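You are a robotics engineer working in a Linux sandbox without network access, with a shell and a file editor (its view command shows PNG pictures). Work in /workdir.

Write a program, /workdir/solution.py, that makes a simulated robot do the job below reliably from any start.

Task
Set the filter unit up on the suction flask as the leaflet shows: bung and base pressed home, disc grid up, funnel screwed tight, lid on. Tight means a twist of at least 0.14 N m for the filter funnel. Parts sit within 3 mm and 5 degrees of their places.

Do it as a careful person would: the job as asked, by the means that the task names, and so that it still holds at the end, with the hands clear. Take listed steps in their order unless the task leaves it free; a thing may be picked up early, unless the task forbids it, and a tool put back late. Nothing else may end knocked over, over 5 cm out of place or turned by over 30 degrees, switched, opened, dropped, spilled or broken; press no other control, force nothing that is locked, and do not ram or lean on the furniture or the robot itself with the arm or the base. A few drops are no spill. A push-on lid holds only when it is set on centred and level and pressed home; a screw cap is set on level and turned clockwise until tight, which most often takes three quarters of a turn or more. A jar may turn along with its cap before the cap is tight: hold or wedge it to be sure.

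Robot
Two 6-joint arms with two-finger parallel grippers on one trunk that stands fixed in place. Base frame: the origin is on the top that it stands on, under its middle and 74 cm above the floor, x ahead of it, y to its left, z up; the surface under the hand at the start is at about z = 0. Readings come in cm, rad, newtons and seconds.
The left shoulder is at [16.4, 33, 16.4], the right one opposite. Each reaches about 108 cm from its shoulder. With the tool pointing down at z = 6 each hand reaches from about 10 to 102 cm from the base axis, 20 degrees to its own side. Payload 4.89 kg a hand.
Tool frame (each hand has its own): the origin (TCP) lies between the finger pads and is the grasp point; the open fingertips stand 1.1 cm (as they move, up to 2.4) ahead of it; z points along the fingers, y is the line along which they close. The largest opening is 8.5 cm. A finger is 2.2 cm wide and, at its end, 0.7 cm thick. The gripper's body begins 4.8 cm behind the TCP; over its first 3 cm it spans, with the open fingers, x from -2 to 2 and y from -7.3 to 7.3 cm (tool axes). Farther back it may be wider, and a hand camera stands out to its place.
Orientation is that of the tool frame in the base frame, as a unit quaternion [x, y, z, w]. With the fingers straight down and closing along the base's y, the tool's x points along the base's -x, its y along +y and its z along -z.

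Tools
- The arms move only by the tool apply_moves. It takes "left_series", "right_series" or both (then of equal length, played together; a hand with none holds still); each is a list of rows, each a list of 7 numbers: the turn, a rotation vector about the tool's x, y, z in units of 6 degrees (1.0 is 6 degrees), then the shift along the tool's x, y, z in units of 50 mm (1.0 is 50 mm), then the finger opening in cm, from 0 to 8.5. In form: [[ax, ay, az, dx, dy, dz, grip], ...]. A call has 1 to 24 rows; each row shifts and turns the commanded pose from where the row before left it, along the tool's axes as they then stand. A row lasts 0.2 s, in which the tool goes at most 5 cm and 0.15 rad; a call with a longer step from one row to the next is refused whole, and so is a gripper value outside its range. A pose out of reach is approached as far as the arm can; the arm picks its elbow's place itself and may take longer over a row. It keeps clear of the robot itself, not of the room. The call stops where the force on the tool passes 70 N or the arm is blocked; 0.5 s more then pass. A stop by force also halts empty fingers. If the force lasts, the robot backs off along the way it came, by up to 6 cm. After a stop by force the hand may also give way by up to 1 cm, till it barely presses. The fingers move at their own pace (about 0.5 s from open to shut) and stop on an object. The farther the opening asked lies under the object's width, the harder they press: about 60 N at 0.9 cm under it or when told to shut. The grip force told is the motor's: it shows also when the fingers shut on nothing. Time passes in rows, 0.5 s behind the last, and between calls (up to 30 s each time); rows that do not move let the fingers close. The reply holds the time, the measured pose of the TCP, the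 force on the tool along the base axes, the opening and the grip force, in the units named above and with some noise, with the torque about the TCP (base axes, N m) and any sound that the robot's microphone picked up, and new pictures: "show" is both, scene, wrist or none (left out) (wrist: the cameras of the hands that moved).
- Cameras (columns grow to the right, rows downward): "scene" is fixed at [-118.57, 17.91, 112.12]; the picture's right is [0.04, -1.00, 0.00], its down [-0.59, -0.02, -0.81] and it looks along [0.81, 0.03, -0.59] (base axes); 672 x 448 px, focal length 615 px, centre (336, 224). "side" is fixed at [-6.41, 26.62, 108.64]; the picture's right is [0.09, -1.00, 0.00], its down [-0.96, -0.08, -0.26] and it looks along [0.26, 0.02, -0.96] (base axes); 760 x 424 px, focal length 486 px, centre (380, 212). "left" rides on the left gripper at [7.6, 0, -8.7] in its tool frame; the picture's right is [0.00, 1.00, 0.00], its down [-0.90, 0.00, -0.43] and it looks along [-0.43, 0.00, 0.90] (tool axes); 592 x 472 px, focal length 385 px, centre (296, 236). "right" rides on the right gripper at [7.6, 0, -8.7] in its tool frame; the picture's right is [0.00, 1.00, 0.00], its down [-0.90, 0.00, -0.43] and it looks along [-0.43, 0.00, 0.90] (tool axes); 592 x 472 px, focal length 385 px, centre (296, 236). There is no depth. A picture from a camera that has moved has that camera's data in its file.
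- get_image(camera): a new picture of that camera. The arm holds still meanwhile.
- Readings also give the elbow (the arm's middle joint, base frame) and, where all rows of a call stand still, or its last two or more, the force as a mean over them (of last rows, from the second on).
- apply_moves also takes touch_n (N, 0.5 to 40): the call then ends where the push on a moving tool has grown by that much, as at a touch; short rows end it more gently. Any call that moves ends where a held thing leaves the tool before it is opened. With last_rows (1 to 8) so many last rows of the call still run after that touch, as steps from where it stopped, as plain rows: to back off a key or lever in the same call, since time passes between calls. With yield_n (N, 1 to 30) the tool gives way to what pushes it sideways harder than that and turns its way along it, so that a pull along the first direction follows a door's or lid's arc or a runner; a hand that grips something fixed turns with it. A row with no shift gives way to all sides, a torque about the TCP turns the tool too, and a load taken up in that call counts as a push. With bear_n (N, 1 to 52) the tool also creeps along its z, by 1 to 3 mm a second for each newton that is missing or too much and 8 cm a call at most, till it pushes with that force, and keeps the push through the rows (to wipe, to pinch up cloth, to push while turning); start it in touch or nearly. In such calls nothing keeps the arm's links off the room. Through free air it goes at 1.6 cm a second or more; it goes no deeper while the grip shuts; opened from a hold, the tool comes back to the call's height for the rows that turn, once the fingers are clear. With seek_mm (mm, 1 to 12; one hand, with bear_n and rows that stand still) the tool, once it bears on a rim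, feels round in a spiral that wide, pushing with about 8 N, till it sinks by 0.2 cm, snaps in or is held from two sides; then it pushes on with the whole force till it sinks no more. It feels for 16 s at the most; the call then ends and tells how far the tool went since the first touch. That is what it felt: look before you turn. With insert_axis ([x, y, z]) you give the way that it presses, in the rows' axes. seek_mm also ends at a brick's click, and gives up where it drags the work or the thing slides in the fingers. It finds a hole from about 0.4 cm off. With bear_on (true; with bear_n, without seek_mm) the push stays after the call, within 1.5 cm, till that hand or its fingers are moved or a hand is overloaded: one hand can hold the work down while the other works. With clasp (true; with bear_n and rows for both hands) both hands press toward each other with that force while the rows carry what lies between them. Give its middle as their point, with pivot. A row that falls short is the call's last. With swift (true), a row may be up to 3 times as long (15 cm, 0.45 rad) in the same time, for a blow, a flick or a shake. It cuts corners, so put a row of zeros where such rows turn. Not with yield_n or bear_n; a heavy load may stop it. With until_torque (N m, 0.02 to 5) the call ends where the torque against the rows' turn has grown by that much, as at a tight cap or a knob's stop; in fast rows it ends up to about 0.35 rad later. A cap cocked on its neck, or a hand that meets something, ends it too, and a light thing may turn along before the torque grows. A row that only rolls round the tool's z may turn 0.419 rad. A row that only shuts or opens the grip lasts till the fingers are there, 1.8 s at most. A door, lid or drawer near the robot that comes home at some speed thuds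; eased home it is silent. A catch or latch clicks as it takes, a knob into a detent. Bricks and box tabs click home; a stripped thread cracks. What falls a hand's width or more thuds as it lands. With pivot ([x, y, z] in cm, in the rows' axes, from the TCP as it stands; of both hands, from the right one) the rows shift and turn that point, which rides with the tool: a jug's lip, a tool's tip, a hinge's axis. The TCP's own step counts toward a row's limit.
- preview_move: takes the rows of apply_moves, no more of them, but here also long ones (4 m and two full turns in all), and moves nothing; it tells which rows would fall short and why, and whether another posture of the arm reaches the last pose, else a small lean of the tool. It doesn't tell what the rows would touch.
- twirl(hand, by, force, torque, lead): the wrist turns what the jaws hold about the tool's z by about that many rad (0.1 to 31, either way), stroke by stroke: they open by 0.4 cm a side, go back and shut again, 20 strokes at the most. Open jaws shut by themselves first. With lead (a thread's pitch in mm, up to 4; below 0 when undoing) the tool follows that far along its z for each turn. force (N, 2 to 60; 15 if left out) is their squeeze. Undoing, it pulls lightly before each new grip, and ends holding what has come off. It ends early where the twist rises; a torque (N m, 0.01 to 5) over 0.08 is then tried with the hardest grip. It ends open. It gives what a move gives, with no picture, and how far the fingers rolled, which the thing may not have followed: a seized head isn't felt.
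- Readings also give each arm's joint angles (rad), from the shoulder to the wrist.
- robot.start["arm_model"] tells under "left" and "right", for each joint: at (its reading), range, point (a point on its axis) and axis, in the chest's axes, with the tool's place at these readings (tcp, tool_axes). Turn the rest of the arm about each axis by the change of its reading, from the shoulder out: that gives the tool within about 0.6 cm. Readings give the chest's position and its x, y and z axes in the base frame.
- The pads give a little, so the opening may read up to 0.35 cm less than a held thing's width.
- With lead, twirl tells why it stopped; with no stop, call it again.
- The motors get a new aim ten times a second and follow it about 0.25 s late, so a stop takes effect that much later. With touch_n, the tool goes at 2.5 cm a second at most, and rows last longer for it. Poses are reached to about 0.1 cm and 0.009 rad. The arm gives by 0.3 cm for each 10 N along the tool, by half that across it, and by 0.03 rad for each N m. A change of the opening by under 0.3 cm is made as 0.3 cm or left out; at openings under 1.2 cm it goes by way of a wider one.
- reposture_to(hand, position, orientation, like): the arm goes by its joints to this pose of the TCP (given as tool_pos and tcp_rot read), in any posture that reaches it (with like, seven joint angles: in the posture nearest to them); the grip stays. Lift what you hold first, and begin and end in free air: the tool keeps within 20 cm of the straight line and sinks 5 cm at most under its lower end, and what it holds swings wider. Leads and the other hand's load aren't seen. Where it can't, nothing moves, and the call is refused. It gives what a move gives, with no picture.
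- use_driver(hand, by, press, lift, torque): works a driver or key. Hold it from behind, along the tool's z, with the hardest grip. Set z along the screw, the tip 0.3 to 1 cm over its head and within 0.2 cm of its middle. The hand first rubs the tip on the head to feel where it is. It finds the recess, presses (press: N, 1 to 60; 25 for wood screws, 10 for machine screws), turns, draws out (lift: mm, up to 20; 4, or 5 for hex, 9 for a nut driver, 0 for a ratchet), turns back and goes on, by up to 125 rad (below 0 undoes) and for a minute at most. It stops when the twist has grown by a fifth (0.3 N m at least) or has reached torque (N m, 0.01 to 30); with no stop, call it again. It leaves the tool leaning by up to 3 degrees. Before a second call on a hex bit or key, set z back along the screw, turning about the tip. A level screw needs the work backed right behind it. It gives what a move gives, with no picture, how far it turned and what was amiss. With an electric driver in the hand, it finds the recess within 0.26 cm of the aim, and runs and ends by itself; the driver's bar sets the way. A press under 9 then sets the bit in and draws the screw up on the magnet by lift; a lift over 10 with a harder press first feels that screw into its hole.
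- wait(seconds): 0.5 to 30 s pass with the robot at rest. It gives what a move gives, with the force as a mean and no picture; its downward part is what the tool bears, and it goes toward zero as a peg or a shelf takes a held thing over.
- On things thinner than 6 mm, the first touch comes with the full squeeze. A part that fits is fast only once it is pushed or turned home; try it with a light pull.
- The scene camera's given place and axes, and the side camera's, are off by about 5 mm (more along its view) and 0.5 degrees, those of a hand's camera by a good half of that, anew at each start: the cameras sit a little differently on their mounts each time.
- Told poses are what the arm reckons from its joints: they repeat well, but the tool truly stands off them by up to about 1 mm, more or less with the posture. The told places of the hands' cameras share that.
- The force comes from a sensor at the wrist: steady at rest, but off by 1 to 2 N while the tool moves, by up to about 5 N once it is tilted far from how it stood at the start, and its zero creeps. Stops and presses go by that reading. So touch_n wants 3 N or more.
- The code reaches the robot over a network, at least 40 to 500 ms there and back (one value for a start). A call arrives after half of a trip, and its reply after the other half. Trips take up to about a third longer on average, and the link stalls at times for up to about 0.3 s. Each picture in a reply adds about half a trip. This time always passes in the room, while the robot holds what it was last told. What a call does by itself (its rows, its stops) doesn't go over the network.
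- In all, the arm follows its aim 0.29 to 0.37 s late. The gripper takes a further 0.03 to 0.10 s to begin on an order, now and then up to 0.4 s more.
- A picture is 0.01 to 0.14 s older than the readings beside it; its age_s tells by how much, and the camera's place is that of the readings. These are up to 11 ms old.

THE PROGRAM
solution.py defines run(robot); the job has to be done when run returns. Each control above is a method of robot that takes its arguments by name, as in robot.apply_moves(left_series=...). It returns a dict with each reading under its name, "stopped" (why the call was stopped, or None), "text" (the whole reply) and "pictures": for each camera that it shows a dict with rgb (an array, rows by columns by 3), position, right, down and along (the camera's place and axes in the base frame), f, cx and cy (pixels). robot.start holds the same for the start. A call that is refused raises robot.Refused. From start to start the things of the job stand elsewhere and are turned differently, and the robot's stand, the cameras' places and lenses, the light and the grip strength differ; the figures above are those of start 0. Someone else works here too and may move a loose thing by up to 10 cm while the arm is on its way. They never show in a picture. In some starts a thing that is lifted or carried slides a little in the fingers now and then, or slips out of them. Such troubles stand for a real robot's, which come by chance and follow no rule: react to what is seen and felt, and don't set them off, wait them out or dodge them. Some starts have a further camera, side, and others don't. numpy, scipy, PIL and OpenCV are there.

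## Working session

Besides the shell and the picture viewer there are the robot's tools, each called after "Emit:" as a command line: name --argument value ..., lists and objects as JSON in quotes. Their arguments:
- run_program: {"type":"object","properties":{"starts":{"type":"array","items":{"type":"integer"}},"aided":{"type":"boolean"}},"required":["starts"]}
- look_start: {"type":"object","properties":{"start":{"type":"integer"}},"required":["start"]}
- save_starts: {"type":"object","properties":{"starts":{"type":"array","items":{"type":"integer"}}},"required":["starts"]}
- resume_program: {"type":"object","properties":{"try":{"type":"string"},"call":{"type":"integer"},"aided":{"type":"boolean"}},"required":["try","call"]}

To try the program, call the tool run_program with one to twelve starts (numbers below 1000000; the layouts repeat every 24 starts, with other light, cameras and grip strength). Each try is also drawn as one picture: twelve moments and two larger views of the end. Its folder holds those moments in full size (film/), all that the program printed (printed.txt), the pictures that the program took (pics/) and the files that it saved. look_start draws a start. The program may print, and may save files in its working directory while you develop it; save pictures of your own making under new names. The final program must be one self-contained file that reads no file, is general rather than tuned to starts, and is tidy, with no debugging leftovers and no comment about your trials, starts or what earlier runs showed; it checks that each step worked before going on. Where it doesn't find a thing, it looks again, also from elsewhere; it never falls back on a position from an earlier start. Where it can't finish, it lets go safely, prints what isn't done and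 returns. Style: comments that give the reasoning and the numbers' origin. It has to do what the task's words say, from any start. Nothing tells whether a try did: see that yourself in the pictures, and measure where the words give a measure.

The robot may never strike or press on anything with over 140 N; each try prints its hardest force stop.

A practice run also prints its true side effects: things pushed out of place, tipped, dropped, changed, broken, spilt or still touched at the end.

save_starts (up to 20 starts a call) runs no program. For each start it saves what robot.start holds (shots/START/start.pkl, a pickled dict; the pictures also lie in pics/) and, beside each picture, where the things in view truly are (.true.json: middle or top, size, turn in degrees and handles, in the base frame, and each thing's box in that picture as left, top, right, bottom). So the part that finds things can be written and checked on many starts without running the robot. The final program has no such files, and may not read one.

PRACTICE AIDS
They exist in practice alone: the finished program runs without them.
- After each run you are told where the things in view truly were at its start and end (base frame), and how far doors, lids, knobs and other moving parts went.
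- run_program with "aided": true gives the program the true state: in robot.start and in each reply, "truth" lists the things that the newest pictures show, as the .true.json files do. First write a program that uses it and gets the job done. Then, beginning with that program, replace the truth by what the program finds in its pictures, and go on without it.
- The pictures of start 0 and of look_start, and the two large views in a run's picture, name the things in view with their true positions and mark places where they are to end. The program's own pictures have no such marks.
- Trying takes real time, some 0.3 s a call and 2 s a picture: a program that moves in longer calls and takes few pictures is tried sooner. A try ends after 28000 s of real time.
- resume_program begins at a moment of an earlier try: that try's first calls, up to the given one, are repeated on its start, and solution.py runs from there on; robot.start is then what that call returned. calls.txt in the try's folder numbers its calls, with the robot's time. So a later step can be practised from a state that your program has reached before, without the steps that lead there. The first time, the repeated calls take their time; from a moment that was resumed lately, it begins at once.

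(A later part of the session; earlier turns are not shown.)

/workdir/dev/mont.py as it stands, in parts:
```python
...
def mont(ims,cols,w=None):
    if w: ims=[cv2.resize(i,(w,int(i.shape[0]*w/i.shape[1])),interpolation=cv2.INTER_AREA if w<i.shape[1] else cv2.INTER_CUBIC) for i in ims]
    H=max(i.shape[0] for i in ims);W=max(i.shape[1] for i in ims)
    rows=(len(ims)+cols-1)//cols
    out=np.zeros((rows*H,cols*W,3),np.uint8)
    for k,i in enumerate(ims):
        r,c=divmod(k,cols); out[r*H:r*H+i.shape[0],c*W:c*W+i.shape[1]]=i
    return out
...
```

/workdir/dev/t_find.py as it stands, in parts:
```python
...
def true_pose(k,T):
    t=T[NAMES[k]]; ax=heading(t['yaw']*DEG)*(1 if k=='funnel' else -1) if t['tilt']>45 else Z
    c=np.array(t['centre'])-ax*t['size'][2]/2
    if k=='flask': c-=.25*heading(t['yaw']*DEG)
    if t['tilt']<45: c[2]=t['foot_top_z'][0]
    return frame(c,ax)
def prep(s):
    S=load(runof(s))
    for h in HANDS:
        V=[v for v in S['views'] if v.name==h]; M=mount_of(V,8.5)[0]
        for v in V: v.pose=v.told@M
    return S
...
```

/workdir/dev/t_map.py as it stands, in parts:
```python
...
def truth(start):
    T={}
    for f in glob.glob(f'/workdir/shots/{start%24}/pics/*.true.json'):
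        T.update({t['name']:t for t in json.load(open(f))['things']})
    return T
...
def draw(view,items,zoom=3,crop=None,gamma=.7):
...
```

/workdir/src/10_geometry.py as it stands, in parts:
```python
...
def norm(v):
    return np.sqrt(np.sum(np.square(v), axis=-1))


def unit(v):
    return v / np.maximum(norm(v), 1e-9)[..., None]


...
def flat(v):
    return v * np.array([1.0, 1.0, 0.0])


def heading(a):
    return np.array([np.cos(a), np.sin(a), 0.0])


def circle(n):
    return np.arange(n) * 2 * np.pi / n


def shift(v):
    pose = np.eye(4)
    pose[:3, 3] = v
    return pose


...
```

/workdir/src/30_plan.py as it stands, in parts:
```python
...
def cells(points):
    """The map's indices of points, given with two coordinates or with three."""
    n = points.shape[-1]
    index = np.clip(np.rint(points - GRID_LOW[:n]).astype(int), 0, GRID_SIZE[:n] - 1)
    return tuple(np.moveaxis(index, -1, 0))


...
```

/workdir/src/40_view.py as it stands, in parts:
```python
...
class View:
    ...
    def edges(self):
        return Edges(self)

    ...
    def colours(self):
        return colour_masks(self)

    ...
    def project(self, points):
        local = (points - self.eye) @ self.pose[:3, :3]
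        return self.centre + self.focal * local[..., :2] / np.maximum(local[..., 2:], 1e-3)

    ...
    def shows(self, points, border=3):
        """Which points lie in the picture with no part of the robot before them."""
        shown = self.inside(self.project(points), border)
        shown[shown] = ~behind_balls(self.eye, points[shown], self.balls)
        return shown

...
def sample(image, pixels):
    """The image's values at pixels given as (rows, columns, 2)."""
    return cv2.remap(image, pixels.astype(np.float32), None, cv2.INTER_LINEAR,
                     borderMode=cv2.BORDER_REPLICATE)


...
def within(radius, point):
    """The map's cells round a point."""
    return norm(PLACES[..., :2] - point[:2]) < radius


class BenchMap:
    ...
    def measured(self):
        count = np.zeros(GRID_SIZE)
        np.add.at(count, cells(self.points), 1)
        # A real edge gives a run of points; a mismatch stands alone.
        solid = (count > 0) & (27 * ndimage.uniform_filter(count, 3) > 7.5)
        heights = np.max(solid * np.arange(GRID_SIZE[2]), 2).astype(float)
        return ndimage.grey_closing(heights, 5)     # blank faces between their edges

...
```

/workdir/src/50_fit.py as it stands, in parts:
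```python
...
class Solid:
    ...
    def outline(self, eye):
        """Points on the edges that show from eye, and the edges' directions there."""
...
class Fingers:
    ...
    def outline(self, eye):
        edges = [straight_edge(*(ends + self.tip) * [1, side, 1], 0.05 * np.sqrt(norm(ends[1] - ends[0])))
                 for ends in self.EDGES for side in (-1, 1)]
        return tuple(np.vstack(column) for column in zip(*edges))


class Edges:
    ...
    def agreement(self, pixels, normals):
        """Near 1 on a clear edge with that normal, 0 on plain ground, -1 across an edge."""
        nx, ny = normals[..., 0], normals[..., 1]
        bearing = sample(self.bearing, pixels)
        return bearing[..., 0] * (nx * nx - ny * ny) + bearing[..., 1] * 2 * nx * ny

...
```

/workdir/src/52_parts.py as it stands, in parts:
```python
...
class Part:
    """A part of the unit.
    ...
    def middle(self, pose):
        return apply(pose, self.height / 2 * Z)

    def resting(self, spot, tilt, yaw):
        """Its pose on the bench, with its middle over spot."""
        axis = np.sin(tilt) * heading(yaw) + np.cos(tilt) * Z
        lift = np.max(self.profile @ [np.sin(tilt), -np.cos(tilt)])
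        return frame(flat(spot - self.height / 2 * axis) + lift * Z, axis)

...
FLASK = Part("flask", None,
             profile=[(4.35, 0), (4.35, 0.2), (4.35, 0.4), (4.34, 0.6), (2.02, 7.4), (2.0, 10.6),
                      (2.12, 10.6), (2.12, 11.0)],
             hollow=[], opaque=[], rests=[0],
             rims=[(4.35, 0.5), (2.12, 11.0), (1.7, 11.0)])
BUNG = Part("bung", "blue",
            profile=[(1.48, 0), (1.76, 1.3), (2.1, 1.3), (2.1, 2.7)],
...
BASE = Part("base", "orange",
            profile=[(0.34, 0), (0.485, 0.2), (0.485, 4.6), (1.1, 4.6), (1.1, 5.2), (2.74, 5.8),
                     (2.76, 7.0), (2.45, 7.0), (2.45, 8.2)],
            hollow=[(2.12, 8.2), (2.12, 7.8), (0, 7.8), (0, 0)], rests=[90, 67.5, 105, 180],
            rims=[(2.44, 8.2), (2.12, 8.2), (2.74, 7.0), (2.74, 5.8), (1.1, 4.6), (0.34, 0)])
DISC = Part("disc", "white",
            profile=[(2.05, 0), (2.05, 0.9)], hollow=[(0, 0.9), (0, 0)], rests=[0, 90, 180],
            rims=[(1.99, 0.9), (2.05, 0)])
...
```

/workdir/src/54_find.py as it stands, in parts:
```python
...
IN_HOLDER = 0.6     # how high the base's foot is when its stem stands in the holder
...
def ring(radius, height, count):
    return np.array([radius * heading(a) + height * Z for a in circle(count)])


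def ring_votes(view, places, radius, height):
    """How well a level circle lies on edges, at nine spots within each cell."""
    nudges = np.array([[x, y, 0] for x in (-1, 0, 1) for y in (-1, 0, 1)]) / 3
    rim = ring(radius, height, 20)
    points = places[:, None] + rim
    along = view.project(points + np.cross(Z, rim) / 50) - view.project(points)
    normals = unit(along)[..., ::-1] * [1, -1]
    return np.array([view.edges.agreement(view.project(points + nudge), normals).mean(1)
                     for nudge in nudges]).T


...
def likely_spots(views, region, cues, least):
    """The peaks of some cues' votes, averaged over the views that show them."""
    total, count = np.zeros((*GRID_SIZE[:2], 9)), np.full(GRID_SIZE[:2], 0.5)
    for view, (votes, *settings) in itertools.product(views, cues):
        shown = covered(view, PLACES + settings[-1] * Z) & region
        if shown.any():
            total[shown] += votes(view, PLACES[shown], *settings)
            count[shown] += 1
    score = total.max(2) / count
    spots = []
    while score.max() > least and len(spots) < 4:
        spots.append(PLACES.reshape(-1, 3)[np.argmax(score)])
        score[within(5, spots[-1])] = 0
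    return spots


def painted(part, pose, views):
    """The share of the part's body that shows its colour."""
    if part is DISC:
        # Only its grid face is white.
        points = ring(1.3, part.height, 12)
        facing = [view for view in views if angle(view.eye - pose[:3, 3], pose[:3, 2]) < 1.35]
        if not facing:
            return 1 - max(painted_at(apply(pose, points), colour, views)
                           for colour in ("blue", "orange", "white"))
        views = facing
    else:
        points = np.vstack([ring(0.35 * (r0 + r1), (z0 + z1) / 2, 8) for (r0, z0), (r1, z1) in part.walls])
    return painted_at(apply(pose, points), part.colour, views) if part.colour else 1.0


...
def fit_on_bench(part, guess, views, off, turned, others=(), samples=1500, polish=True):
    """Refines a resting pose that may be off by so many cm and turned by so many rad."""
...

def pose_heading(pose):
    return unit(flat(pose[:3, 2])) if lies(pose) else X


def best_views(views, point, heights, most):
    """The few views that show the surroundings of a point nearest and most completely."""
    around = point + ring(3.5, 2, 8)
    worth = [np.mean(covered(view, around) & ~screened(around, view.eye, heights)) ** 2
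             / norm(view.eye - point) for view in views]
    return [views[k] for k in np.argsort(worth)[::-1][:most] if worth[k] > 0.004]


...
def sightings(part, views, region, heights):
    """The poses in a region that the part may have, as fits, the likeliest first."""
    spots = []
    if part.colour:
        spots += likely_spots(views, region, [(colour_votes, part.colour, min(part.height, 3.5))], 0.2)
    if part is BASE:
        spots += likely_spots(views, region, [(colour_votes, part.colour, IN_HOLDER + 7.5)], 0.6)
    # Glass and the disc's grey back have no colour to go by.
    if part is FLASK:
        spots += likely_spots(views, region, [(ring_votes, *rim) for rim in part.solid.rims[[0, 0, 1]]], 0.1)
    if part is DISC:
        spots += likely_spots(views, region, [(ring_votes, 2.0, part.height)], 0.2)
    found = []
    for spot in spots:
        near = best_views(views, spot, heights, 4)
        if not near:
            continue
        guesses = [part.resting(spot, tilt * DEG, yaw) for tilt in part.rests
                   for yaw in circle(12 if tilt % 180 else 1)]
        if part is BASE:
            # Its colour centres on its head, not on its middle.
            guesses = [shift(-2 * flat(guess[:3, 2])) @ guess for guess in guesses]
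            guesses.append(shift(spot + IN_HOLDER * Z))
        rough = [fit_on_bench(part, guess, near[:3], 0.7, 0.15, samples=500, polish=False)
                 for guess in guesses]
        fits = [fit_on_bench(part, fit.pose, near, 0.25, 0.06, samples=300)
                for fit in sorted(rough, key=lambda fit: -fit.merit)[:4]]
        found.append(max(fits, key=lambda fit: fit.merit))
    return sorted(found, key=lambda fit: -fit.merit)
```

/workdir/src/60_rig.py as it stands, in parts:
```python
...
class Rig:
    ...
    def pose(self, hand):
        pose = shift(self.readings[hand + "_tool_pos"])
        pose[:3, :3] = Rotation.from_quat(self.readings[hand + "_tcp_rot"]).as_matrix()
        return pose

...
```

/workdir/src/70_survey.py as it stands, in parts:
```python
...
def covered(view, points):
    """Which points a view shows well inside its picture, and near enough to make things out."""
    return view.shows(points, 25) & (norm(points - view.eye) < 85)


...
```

View /workdir/v/leaf.png

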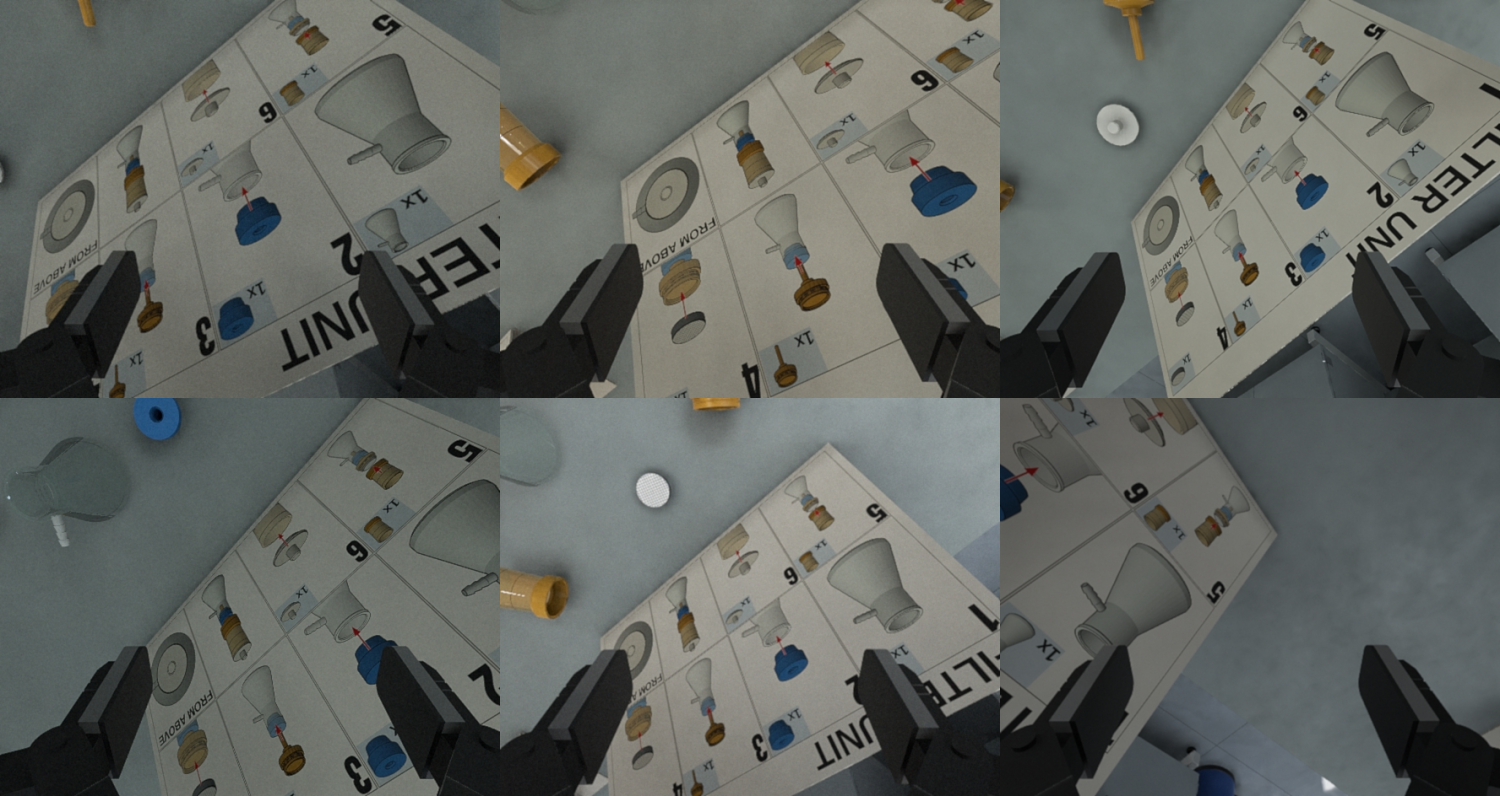

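```bash
cd /workdir/dev; cat > t_f2.py <<'E'
from t_find import *
ims=[]
for s,k in eval(sys.argv[1]):
    S=prep(s); T=truth(s); H=S['bench'].measured(); p=[p for p in PARTS if p.name==k][0]; P=true_pose(k,T)
    near=best_views(S['stations'],flat(p.middle(P)),H,4)
    f=fit_on_bench(p,P,near,.25,.06,samples=300)
    region=within(75,S['focus'])&(ndimage.grey_erosion(H,3)<13)
    print(s,k,p.middle(P),len(near),f.merit,f.support,region[cells(p.middle(P)[:2])],H[within(5,p.middle(P))].max())
    ims+=[cv2.resize(draw(v,[f],4,25),(300,300)) for v in near]+[np.zeros((300,300,3),np.uint8)]*(4-len(near))
cv2.imwrite('../v/a.png',mont(ims,4))
E
OMP_NUM_THREADS=1 python3 t_f2.py "[(1,'flask'),(2,'flask'),(14,'flask'),(4,'lid'),(16,'lid')]"
```

```text
1 flask [25.85 20.65  5.5 ] 4 0.4173000395356394 0.4173000395356394 True 12.0
2 flask [ 24.91 -33.34   5.5 ] 4 0.3000237078253088 0.3000237078253088 True 0.0
14 flask [20.13 14.95  5.5 ] 4 0.2367120831504568 0.2367120831504568 True 9.0
4 lid [65.7 28.3  1.3] 3 0.8106328630129117 0.8106328630129117 True 3.0
16 lid [72.1 25.6  1.3] 4 0.8101176604600713 0.8101176604600713 True 4.0
```

View /workdir/v/a.png

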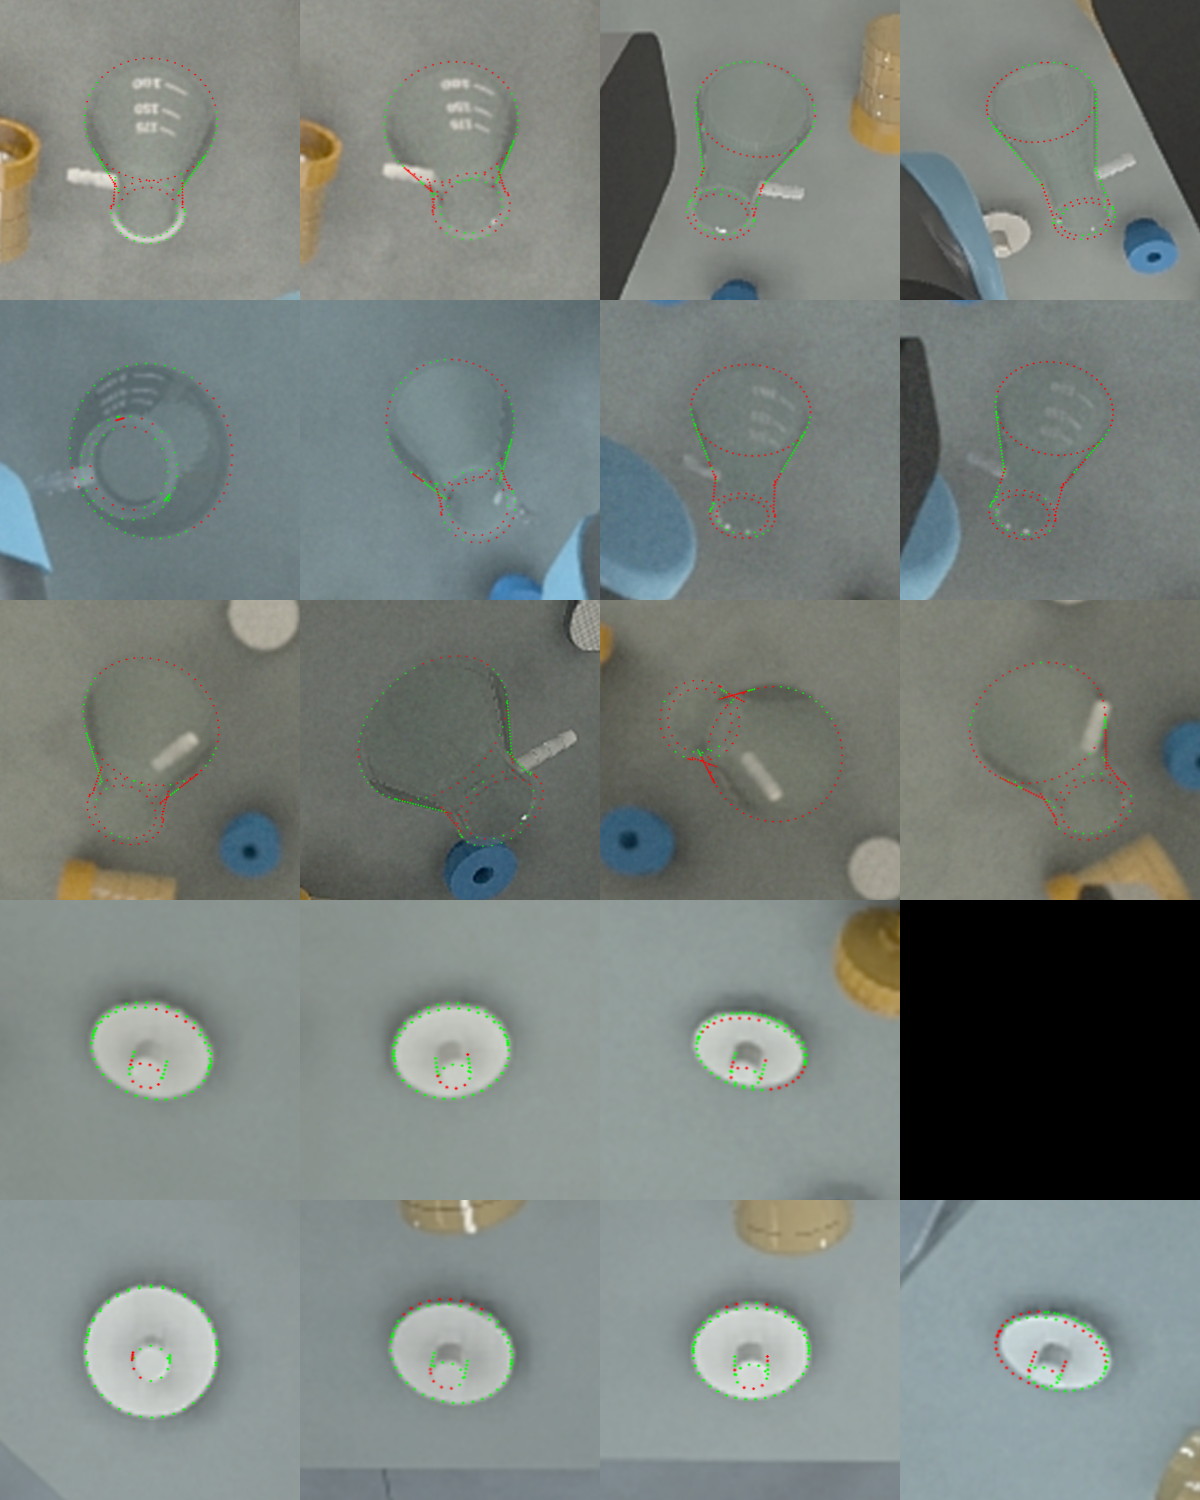

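```bash
cd /workdir; python3 - <<'E'
import re
p='src/54_find.py'; s=open(p).read()
a=s.index('def ring_votes'); b=s.index('def painted(')
s=s[:a]+'''def outline_votes(view, places, solid):
    """How well an upright solid's outline lies on edges, at nine spots within each cell."""
    nudges = np.array([[x, y, 0] for x in (-1, 0, 1) for y in (-1, 0, 1)], np.float32) / 3
    votes, offsets = np.zeros((len(places), len(nudges))), flat(view.eye - places)
    # The outline changes only slowly with the distance, and merely turns with the bearing.
    bands = np.rint(norm(offsets) / 6)
    for band in np.unique(bands):
        points, tangents = solid.outline(np.array([6 * band, 0, view.eye[2]]))
        some, toward = slice(None, None, len(points) // 45 + 1), unit(offsets[bands == band])
        axes = np.stack([toward, np.cross(Z, toward), Z + 0 * toward], 1)
        points = places[bands == band][:, None] + points[some] @ axes
        along = unit(view.project(points + 0.05 * tangents[some] @ axes) - view.project(points))
        for k, nudge in enumerate(nudges):
            votes[bands == band, k] = view.edges.agreement(
                view.project(points + nudge), along[..., ::-1] * [1, -1]).mean(1)
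    return votes


def colour_votes(view, places, colour):
    """How much more of a colour there is at each place than round about it."""
    inner, outer = (sample(view.colours[colour], view.project(places[:, None] + ring(radius, 0, 12)))
                    for radius in (1.3, 6.0))
    return (inner.mean(1) - outer.mean(1))[:, None]


def likely_spots(views, region, votes, sought, height, least):
    """The peaks of the votes for something at a height, averaged over the views that show it."""
    total, count = np.zeros((*GRID_SIZE[:2], 9)), np.full(GRID_SIZE[:2], 0.5)
    for view in views:
        shown = region.copy()
        shown[region] = covered(view, PLACES[region] + height * Z)
        if shown.any():
            total[shown] += votes(view, PLACES[shown] + height * Z, sought)
            count[shown] += 1
    score = total.max(2) / count
    spots = []
    while score.max() > least and len(spots) < 5:
        spots.append(PLACES.reshape(-1, 3)[np.argmax(score)])
        score[within(5, spots[-1])] = 0
    return spots


def barb_showing(pose, views):
    """How plainly the flask's hose barb, a light bar, stands out from its neck in some direction."""
    out = np.array([heading(a) for a in circle(60)])[:, None]
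    points = pose[:3, 3] + BARB_HEIGHT * Z + out * np.linspace(2.7, BARB_REACH - 0.4, 5)[:, None]
    total, count = 0, 1
    for view in views:
        aside = 0.9 * unit(np.cross(out, view.eye - points))
        middle, left, right = (np.log(sample(view.edges.smooth, view.project(points + k * aside)).mean(2) + 8)
                               for k in (0, -1, 1))
        shown = view.shows(points)
        total += np.sum(shown * np.clip((middle - np.maximum(left, right)) / 0.12, 0, 1), 1)
        count += shown.sum(1)
    return np.max(total / count)


'''+s[b:]
s=s.replace('''    if part is DISC:
        # Only its grid''','''    if part is FLASK:
        return barb_showing(pose, views)
    if part is DISC:
        # Only its grid''').replace(' if part.colour else 1.0','')
a=s.index('    spots = []\n    if part.colour'); b=s.index('    found = []')
s=s[:a]+'''    spots = []
    if part.colour:
        spots += likely_spots(views, region, colour_votes, part.colour, min(part.height, 3.5), 0.2)
    if part is BASE:
        spots += likely_spots(views, region, colour_votes, part.colour, IN_HOLDER + 7.5, 0.6)
    # Glass and the disc's grey back have no colour to go by, and much else is white.
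    if part.colour in (None, "white"):
        spots = likely_spots(views, region, outline_votes, part.solid, 0, 0.08) + spots
    spots = [spot for k, spot in enumerate(spots) if all(norm(spot - other) > 1.5 for other in spots[:k])]
'''+s[b:]
open(p,'w').write(s)
p='src/52_parts.py'; s=open(p).read()
s=s.replace('BUNG = Part(','BARB_HEIGHT, BARB_REACH = 8.2, 4.9      # the flask\'s hose barb\nBUNG = Part(')
open(p,'w').write(s)
E
cd dev; OMP_NUM_THREADS=1 python3 t_find.py "range(24)" flask,lid,funnel
```

```text
 0 |fl 0.37 0.2   0 (0.07) |fu 0.53 0.4   1 (0.24) |li 0.67 0.8 180 (0.41) 19s
 1 |fl 0.41 0.0   0 (0.09) |fu 0.57 0.1   0 (0.15) |li 0.92 0.2   0 (0.47) 16s
 2 |fl 0.26 0.2   0 (0.16) |fu 0.56 0.2   1 (0.11) |li 0.65 0.1   0 (0.33) 12s
 3 |fl 0.49 0.2   0 (0.13) |fu 0.56 0.3   2 (0.20) |li 0.69 0.3   0 (0.39) 15s
 4 |fl 0.58 0.2   0 (0.14) |fu 0.64 0.2   1 (0.20) |li 0.84 0.3   0 (0.45) 16s
 5 |fl 0.50 0.2   0 (0.12) |fu 0.53 0.2   2 (0.27) |li 0.60 1.0 180 (0.31) 20s
 6 |fl 0.51 0.2   0 (0.13) |fu 0.54 0.3   1 (0.14) |li 0.74 0.3   0 (0.31) 20s
 7 |fl 0.51 0.2   0 (0.10) |fu 0.55 0.1   1 (0.25) |li 0.77 0.1   0 (0.34) 18s
 8 |fl 0.49 0.3   0 (0.21) |fu 0.53 0.1   1 (0.16) |li 0.66 0.2   0 (0.41) 18s
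 9 |fl 0.39 0.1   0 (0.08) |fu 0.52 0.1   3 (0.17) |li 0.88 0.3   0 (0.52) 14s
11 |fl 0.61 0.1   0 (0.16) |fu 0.61 0.1   2 (0.38) |li 0.48 0.1 142 (0.40) 18s
12 |fl 0.38 0.2   0 (0.14) |fu 0.48 0.2   1 (0.15) |li 0.79 0.1   0 (0.35) 17s
14 |fl 0.23 0.2   0 (0.13) |fu 0.51 0.2   2 (0.18) |li 0.75 0.3   0 (0.33) 19s
15 |fl 0.55 0.1   0 (0.13) |fu 0.33 1.6 180 (0.19) |li 0.81 0.2   0 (0.32) 21s
16 |fl 0.50 0.1   0 (0.22) |fu 0.69 0.1   0 (0.29) |li 0.81 0.1   0 (0.57) 13s
17 |fl 0.55 0.1   0 (0.21) |fu 0.61 0.2   2 (0.20) |li 0.85 0.1   0 (0.61) 16s
18 |fl 0.66 0.1   0 (0.11) |fu 0.51 0.1   1 (0.16) |li 0.58 0.1   0 (0.44) 17s
19 |fl 0.49 0.1   0 (0.15) |fu 0.50 0.1   1 (0.22) |li 0.80 0.3   0 (0.36) 19s
20 |fl 0.52 0.1   0 (0.14) |fu 0.29 2.2  90 (0.23) |li 0.68 0.4 180 (0.63) 17s
21 |fl 0.48 0.3   0 (0.10) |fu 0.45 0.5   2 (0.15) |li 0.73 0.4   0 (0.37) 15s
22 |fl 0.44 0.1   0 (0.06) |fu 0.58 0.1   1 (0.13) |li 0.79 0.2   0 (0.48) 16s
```

```bash
cd /workdir/dev; OMP_NUM_THREADS=1 python3 t_f2.py "[(0,'lid'),(5,'lid'),(11,'lid'),(20,'lid'),(15,'funnel'),(20,'funnel')]"; python3 -c "
import cv2; i=cv2.imread('../v/a.png'); cv2.imwrite('../v/a.png',cv2.resize(i,None,fx=.7,fy=.7,interpolation=cv2.INTER_AREA))"
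```

```text
0 lid [ 6.6 10.3  1.3] 3 0.8560271649882683 0.8560271649882683 True 4.0
5 lid [ 26.  -25.4   1.3] 4 0.6215973405714637 0.6215973405714637 True 3.0
11 lid [ 34.6 -32.5   1.3] 4 0.8306544972671783 0.8306544972671783 True 4.0
20 lid [75.8 52.9  1.3] 4 0.8384160665603984 0.8384160665603984 True 4.0
15 funnel [37.9 35.5  2.8] 4 0.6159494734041968 0.6159494734041968 True 7.0
20 funnel [49.4 44.2  2.8] 4 0.6150372219692065 0.6150372219692065 True 7.0
```

View /workdir/v/a.png

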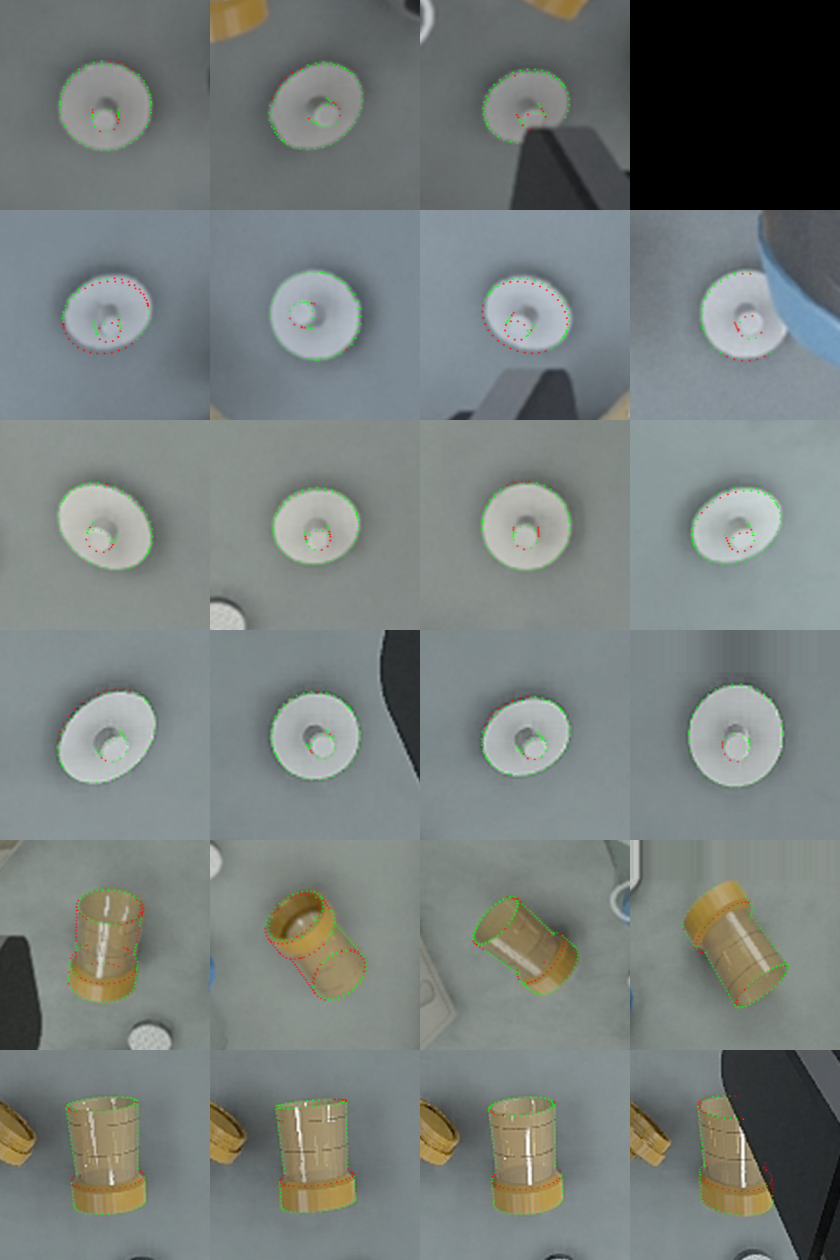

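```bash
cd /workdir; python3 - <<'E'
p='src/54_find.py'; s=open(p).read()
s=s.replace('''        spots.append(PLACES.reshape(-1, 3)[np.argmax(score)])
        score[within(5, spots[-1])] = 0
''','''        around = within(5, PLACES.reshape(-1, 3)[np.argmax(score)])
        spots.append(PLACES[around & (score > 0.8 * score.max())].mean(0))
        score[around] = 0
''')
a=s.index('    found = []')
s=s[:a]+'''    found = [fit_any_rest(part, spot, near) for spot in spots
             for near in [best_views(views, spot, heights, 4)] if near]
    return sorted(found, key=lambda fit: -fit.merit)
'''
s=s.replace('''def pose_heading(pose):''','''def fit_any_rest(part, spot, views):
    """The best fit near a spot, however the part may lie."""
    groups = [[part.resting(spot, tilt * DEG, yaw) for yaw in circle(12 if tilt % 180 else 1)]
              for tilt in part.rests]
    if part is BASE:
        groups.append([shift(flat(spot) + IN_HOLDER * Z)])
    # Colour centres on the base's head and toward the funnel's collar, not on their middles.
    ahead = {BASE: 2.0, FUNNEL: -0.7}.get(part, 0.0)
    fits = []
    for guesses in groups:
        rough = [fit_on_bench(part, shift(-ahead * flat(guess[:3, 2])) @ guess, views[:3], 0.7, 0.15,
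                              samples=500, polish=False) for guess in guesses]
        fits += [fit_on_bench(part, fit.pose, views, 0.25, 0.06, samples=300)
                 for fit in sorted(rough, key=lambda fit: -fit.merit)[:2] if fit.merit > 0.1 or not fits]
    return max(fits, key=lambda fit: fit.merit)


def pose_heading(pose):''')
open(p,'w').write(s)
E
cd dev; OMP_NUM_THREADS=1 python3 t_find.py "range(24)"
```

```text
 0 |fl 0.31 0.2   0 (0.08) |bu 0.66 0.1   0 (0.03) |ba 0.71 0.5   2 (0.30) |di 0.93 0.3   0 (0.50) |fu 0.52 0.4   2 (0.24) |li 0.77 0.4   0 (0.40) 36s
 1 |fl 0.42 0.1   0 (0.08) |bu 0.76 0.1   0 (0.03) |ba 0.62 0.2   1 (0.36) |di 0.84 0.1   0 (0.48) |fu 0.57 0.2   1 (0.17) |li 0.92 0.2   0 (0.47) 27s
 2 |fl 0.27 0.2   0 (0.17) |bu 0.83 0.2   0 (0.08) |ba 0.47 0.3   1 (0.32) |di 0.68 0.1   0 (0.44) |fu 0.56 0.2   2 (0.10) |li 0.67 0.1   0 (0.37) 24s
 3 |fl 0.49 0.2   0 (0.13) |bu 0.88 0.2   0 (0.07) |ba 0.61 0.2   1 (0.36) |di 0.83 0.2   0 (0.47) |fu 0.56 0.3   2 (0.20) |li 0.68 0.3   0 (0.35) 33s
 4 |fl 0.58 0.2   0 (0.17) |bu 0.95 0.3   0 (0.20) |ba 0.67 0.3   1 (0.28) |di 0.82 0.2   0 (0.49) |fu 0.64 0.2   0 (0.22) |li 0.82 0.3   0 (0.44) 32s
 5 |fl 0.47 0.2   0 (0.17) |bu 0.68 0.4   0 (0.05) |ba 0.71 0.2   1 (0.34) |di 0.78 0.4   0 (0.64) |fu 0.54 0.2   2 (0.25) |li 0.65 0.2   0 (0.31) 34s
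 6 |fl 0.51 0.2   0 (0.13) |bu 0.82 0.3   0 (0.08) |ba 0.58 0.4   2 (0.29) |di 0.87 0.4   0 (0.41) |fu 0.52 0.2   0 (0.16) |li 0.74 0.3   0 (0.31) 34s
 7 |fl 0.52 0.3   0 (0.10) |bu 0.89 0.2   0 (0.19) |ba 0.60 0.2   2 (0.33) |di 0.91 0.3   0 (0.68) |fu 0.54 0.2   1 (0.24) |li 0.80 0.1   0 (0.34) 33s
 8 |fl 0.49 0.2   0 (0.21) |bu 0.85 0.3   0 (0.17) |ba 0.62 0.3   2 (0.35) |di 0.91 0.4   0 (0.61) |fu 0.53 0.1   3 (0.17) |li 0.65 0.2   0 (0.41) 32s
 9 |fl 0.39 0.1   0 (0.08) |bu 0.85 0.2   0        |ba 0.52 0.2   1 (0.32) |di 0.81 0.1   0 (0.52) |fu 0.51 0.2   1 (0.17) |li 0.92 0.3   0 (0.53) 24s
11 |fl 0.62 0.1   0 (0.08) |bu 0.91 0.1   0 (0.12) |ba 0.71 0.1   0 (0.29) |di 0.95 0.1   0 (0.50) |fu 0.60 0.1   1 (0.37) |li 0.83 0.1   0 (0.41) 32s
12 |fl 0.38 0.2   0 (0.10) |bu 0.77 0.1   0 (0.02) |ba 0.59 0.2   1 (0.19) |di 0.91 0.1   0 (0.50) |fu 0.47 0.2   1 (0.15) |li 0.80 0.1   0 (0.33) 31s
14 |fl 0.23 0.2   0 (0.12) |bu 0.62 0.2   0 (0.03) |ba 0.62 0.3   2 (0.31) |di 0.78 0.1   0 (0.48) |fu 0.59 0.1   2 (0.19) |li 0.75 0.2   0 (0.32) 32s
15 |fl 0.56 0.1   0 (0.13) |bu 0.79 0.1   0 (0.14) |ba 0.61 0.2   2 (0.39) |di 0.85 0.1   0 (0.52) |fu 0.61 0.2   1 (0.12) |li 0.81 0.2   0 (0.32) 37s
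16 |fl 0.49 0.1   0 (0.22) |bu 0.95 0.1   0        |ba 0.61 0.2   1 (0.37) |di 0.93 0.1   0 (0.68) |fu 0.66 0.2   2 (0.25) |li 0.81 0.1   0 (0.58) 28s
17 |fl 0.54 0.1   0 (0.21) |bu 0.93 0.2   0 (0.11) |ba 0.60 0.1   1 (0.34) |di 0.91 0.1   0 (0.49) |fu 0.63 0.2   1 (0.20) |li 0.84 0.1   0 (0.61) 26s
18 |fl 0.66 0.1   0 (0.12) |bu 0.93 0.0   0 (0.13) |ba 0.54 0.1   1 (0.37) |di 0.83 0.1   0 (0.42) |fu 0.53 0.1   2 (0.16) |li 0.57 0.0   0 (0.45) 28s
19 |fl 0.50 0.1   0 (0.18) |bu 0.84 0.3   0 (0.20) |ba 0.53 0.2   2 (0.25) |di 0.81 0.4   0 (0.54) |fu 0.50 0.1   1 (0.21) |li 0.80 0.3   0 (0.34) 30s
20 |fl 0.52 0.0   0 (0.16) |bu 0.96 0.1   0 (0.29) |ba 0.68 0.1   1 (0.41) |di 0.94 0.1   0 (0.58) |fu 0.63 0.1   2 (0.23) |li 0.84 0.1   0 (0.64) 33s
21 |fl 0.48 0.3   0 (0.23) |bu 0.89 0.2   0 (0.05) |ba 0.50 0.3   1 (0.28) |di 0.94 0.3   0 (0.41) |fu 0.46 0.4   1 (0.11) |li 0.71 0.4   0 (0.39) 27s
22 |fl 0.43 0.1   0 (0.06) |bu 0.82 0.1   0        |ba 0.59 0.1   1 (0.29) |di 0.84 0.1   0 (0.41) |fu 0.57 0.1   1 (0.19) |li 0.80 0.2   0 (0.50) 23s
```

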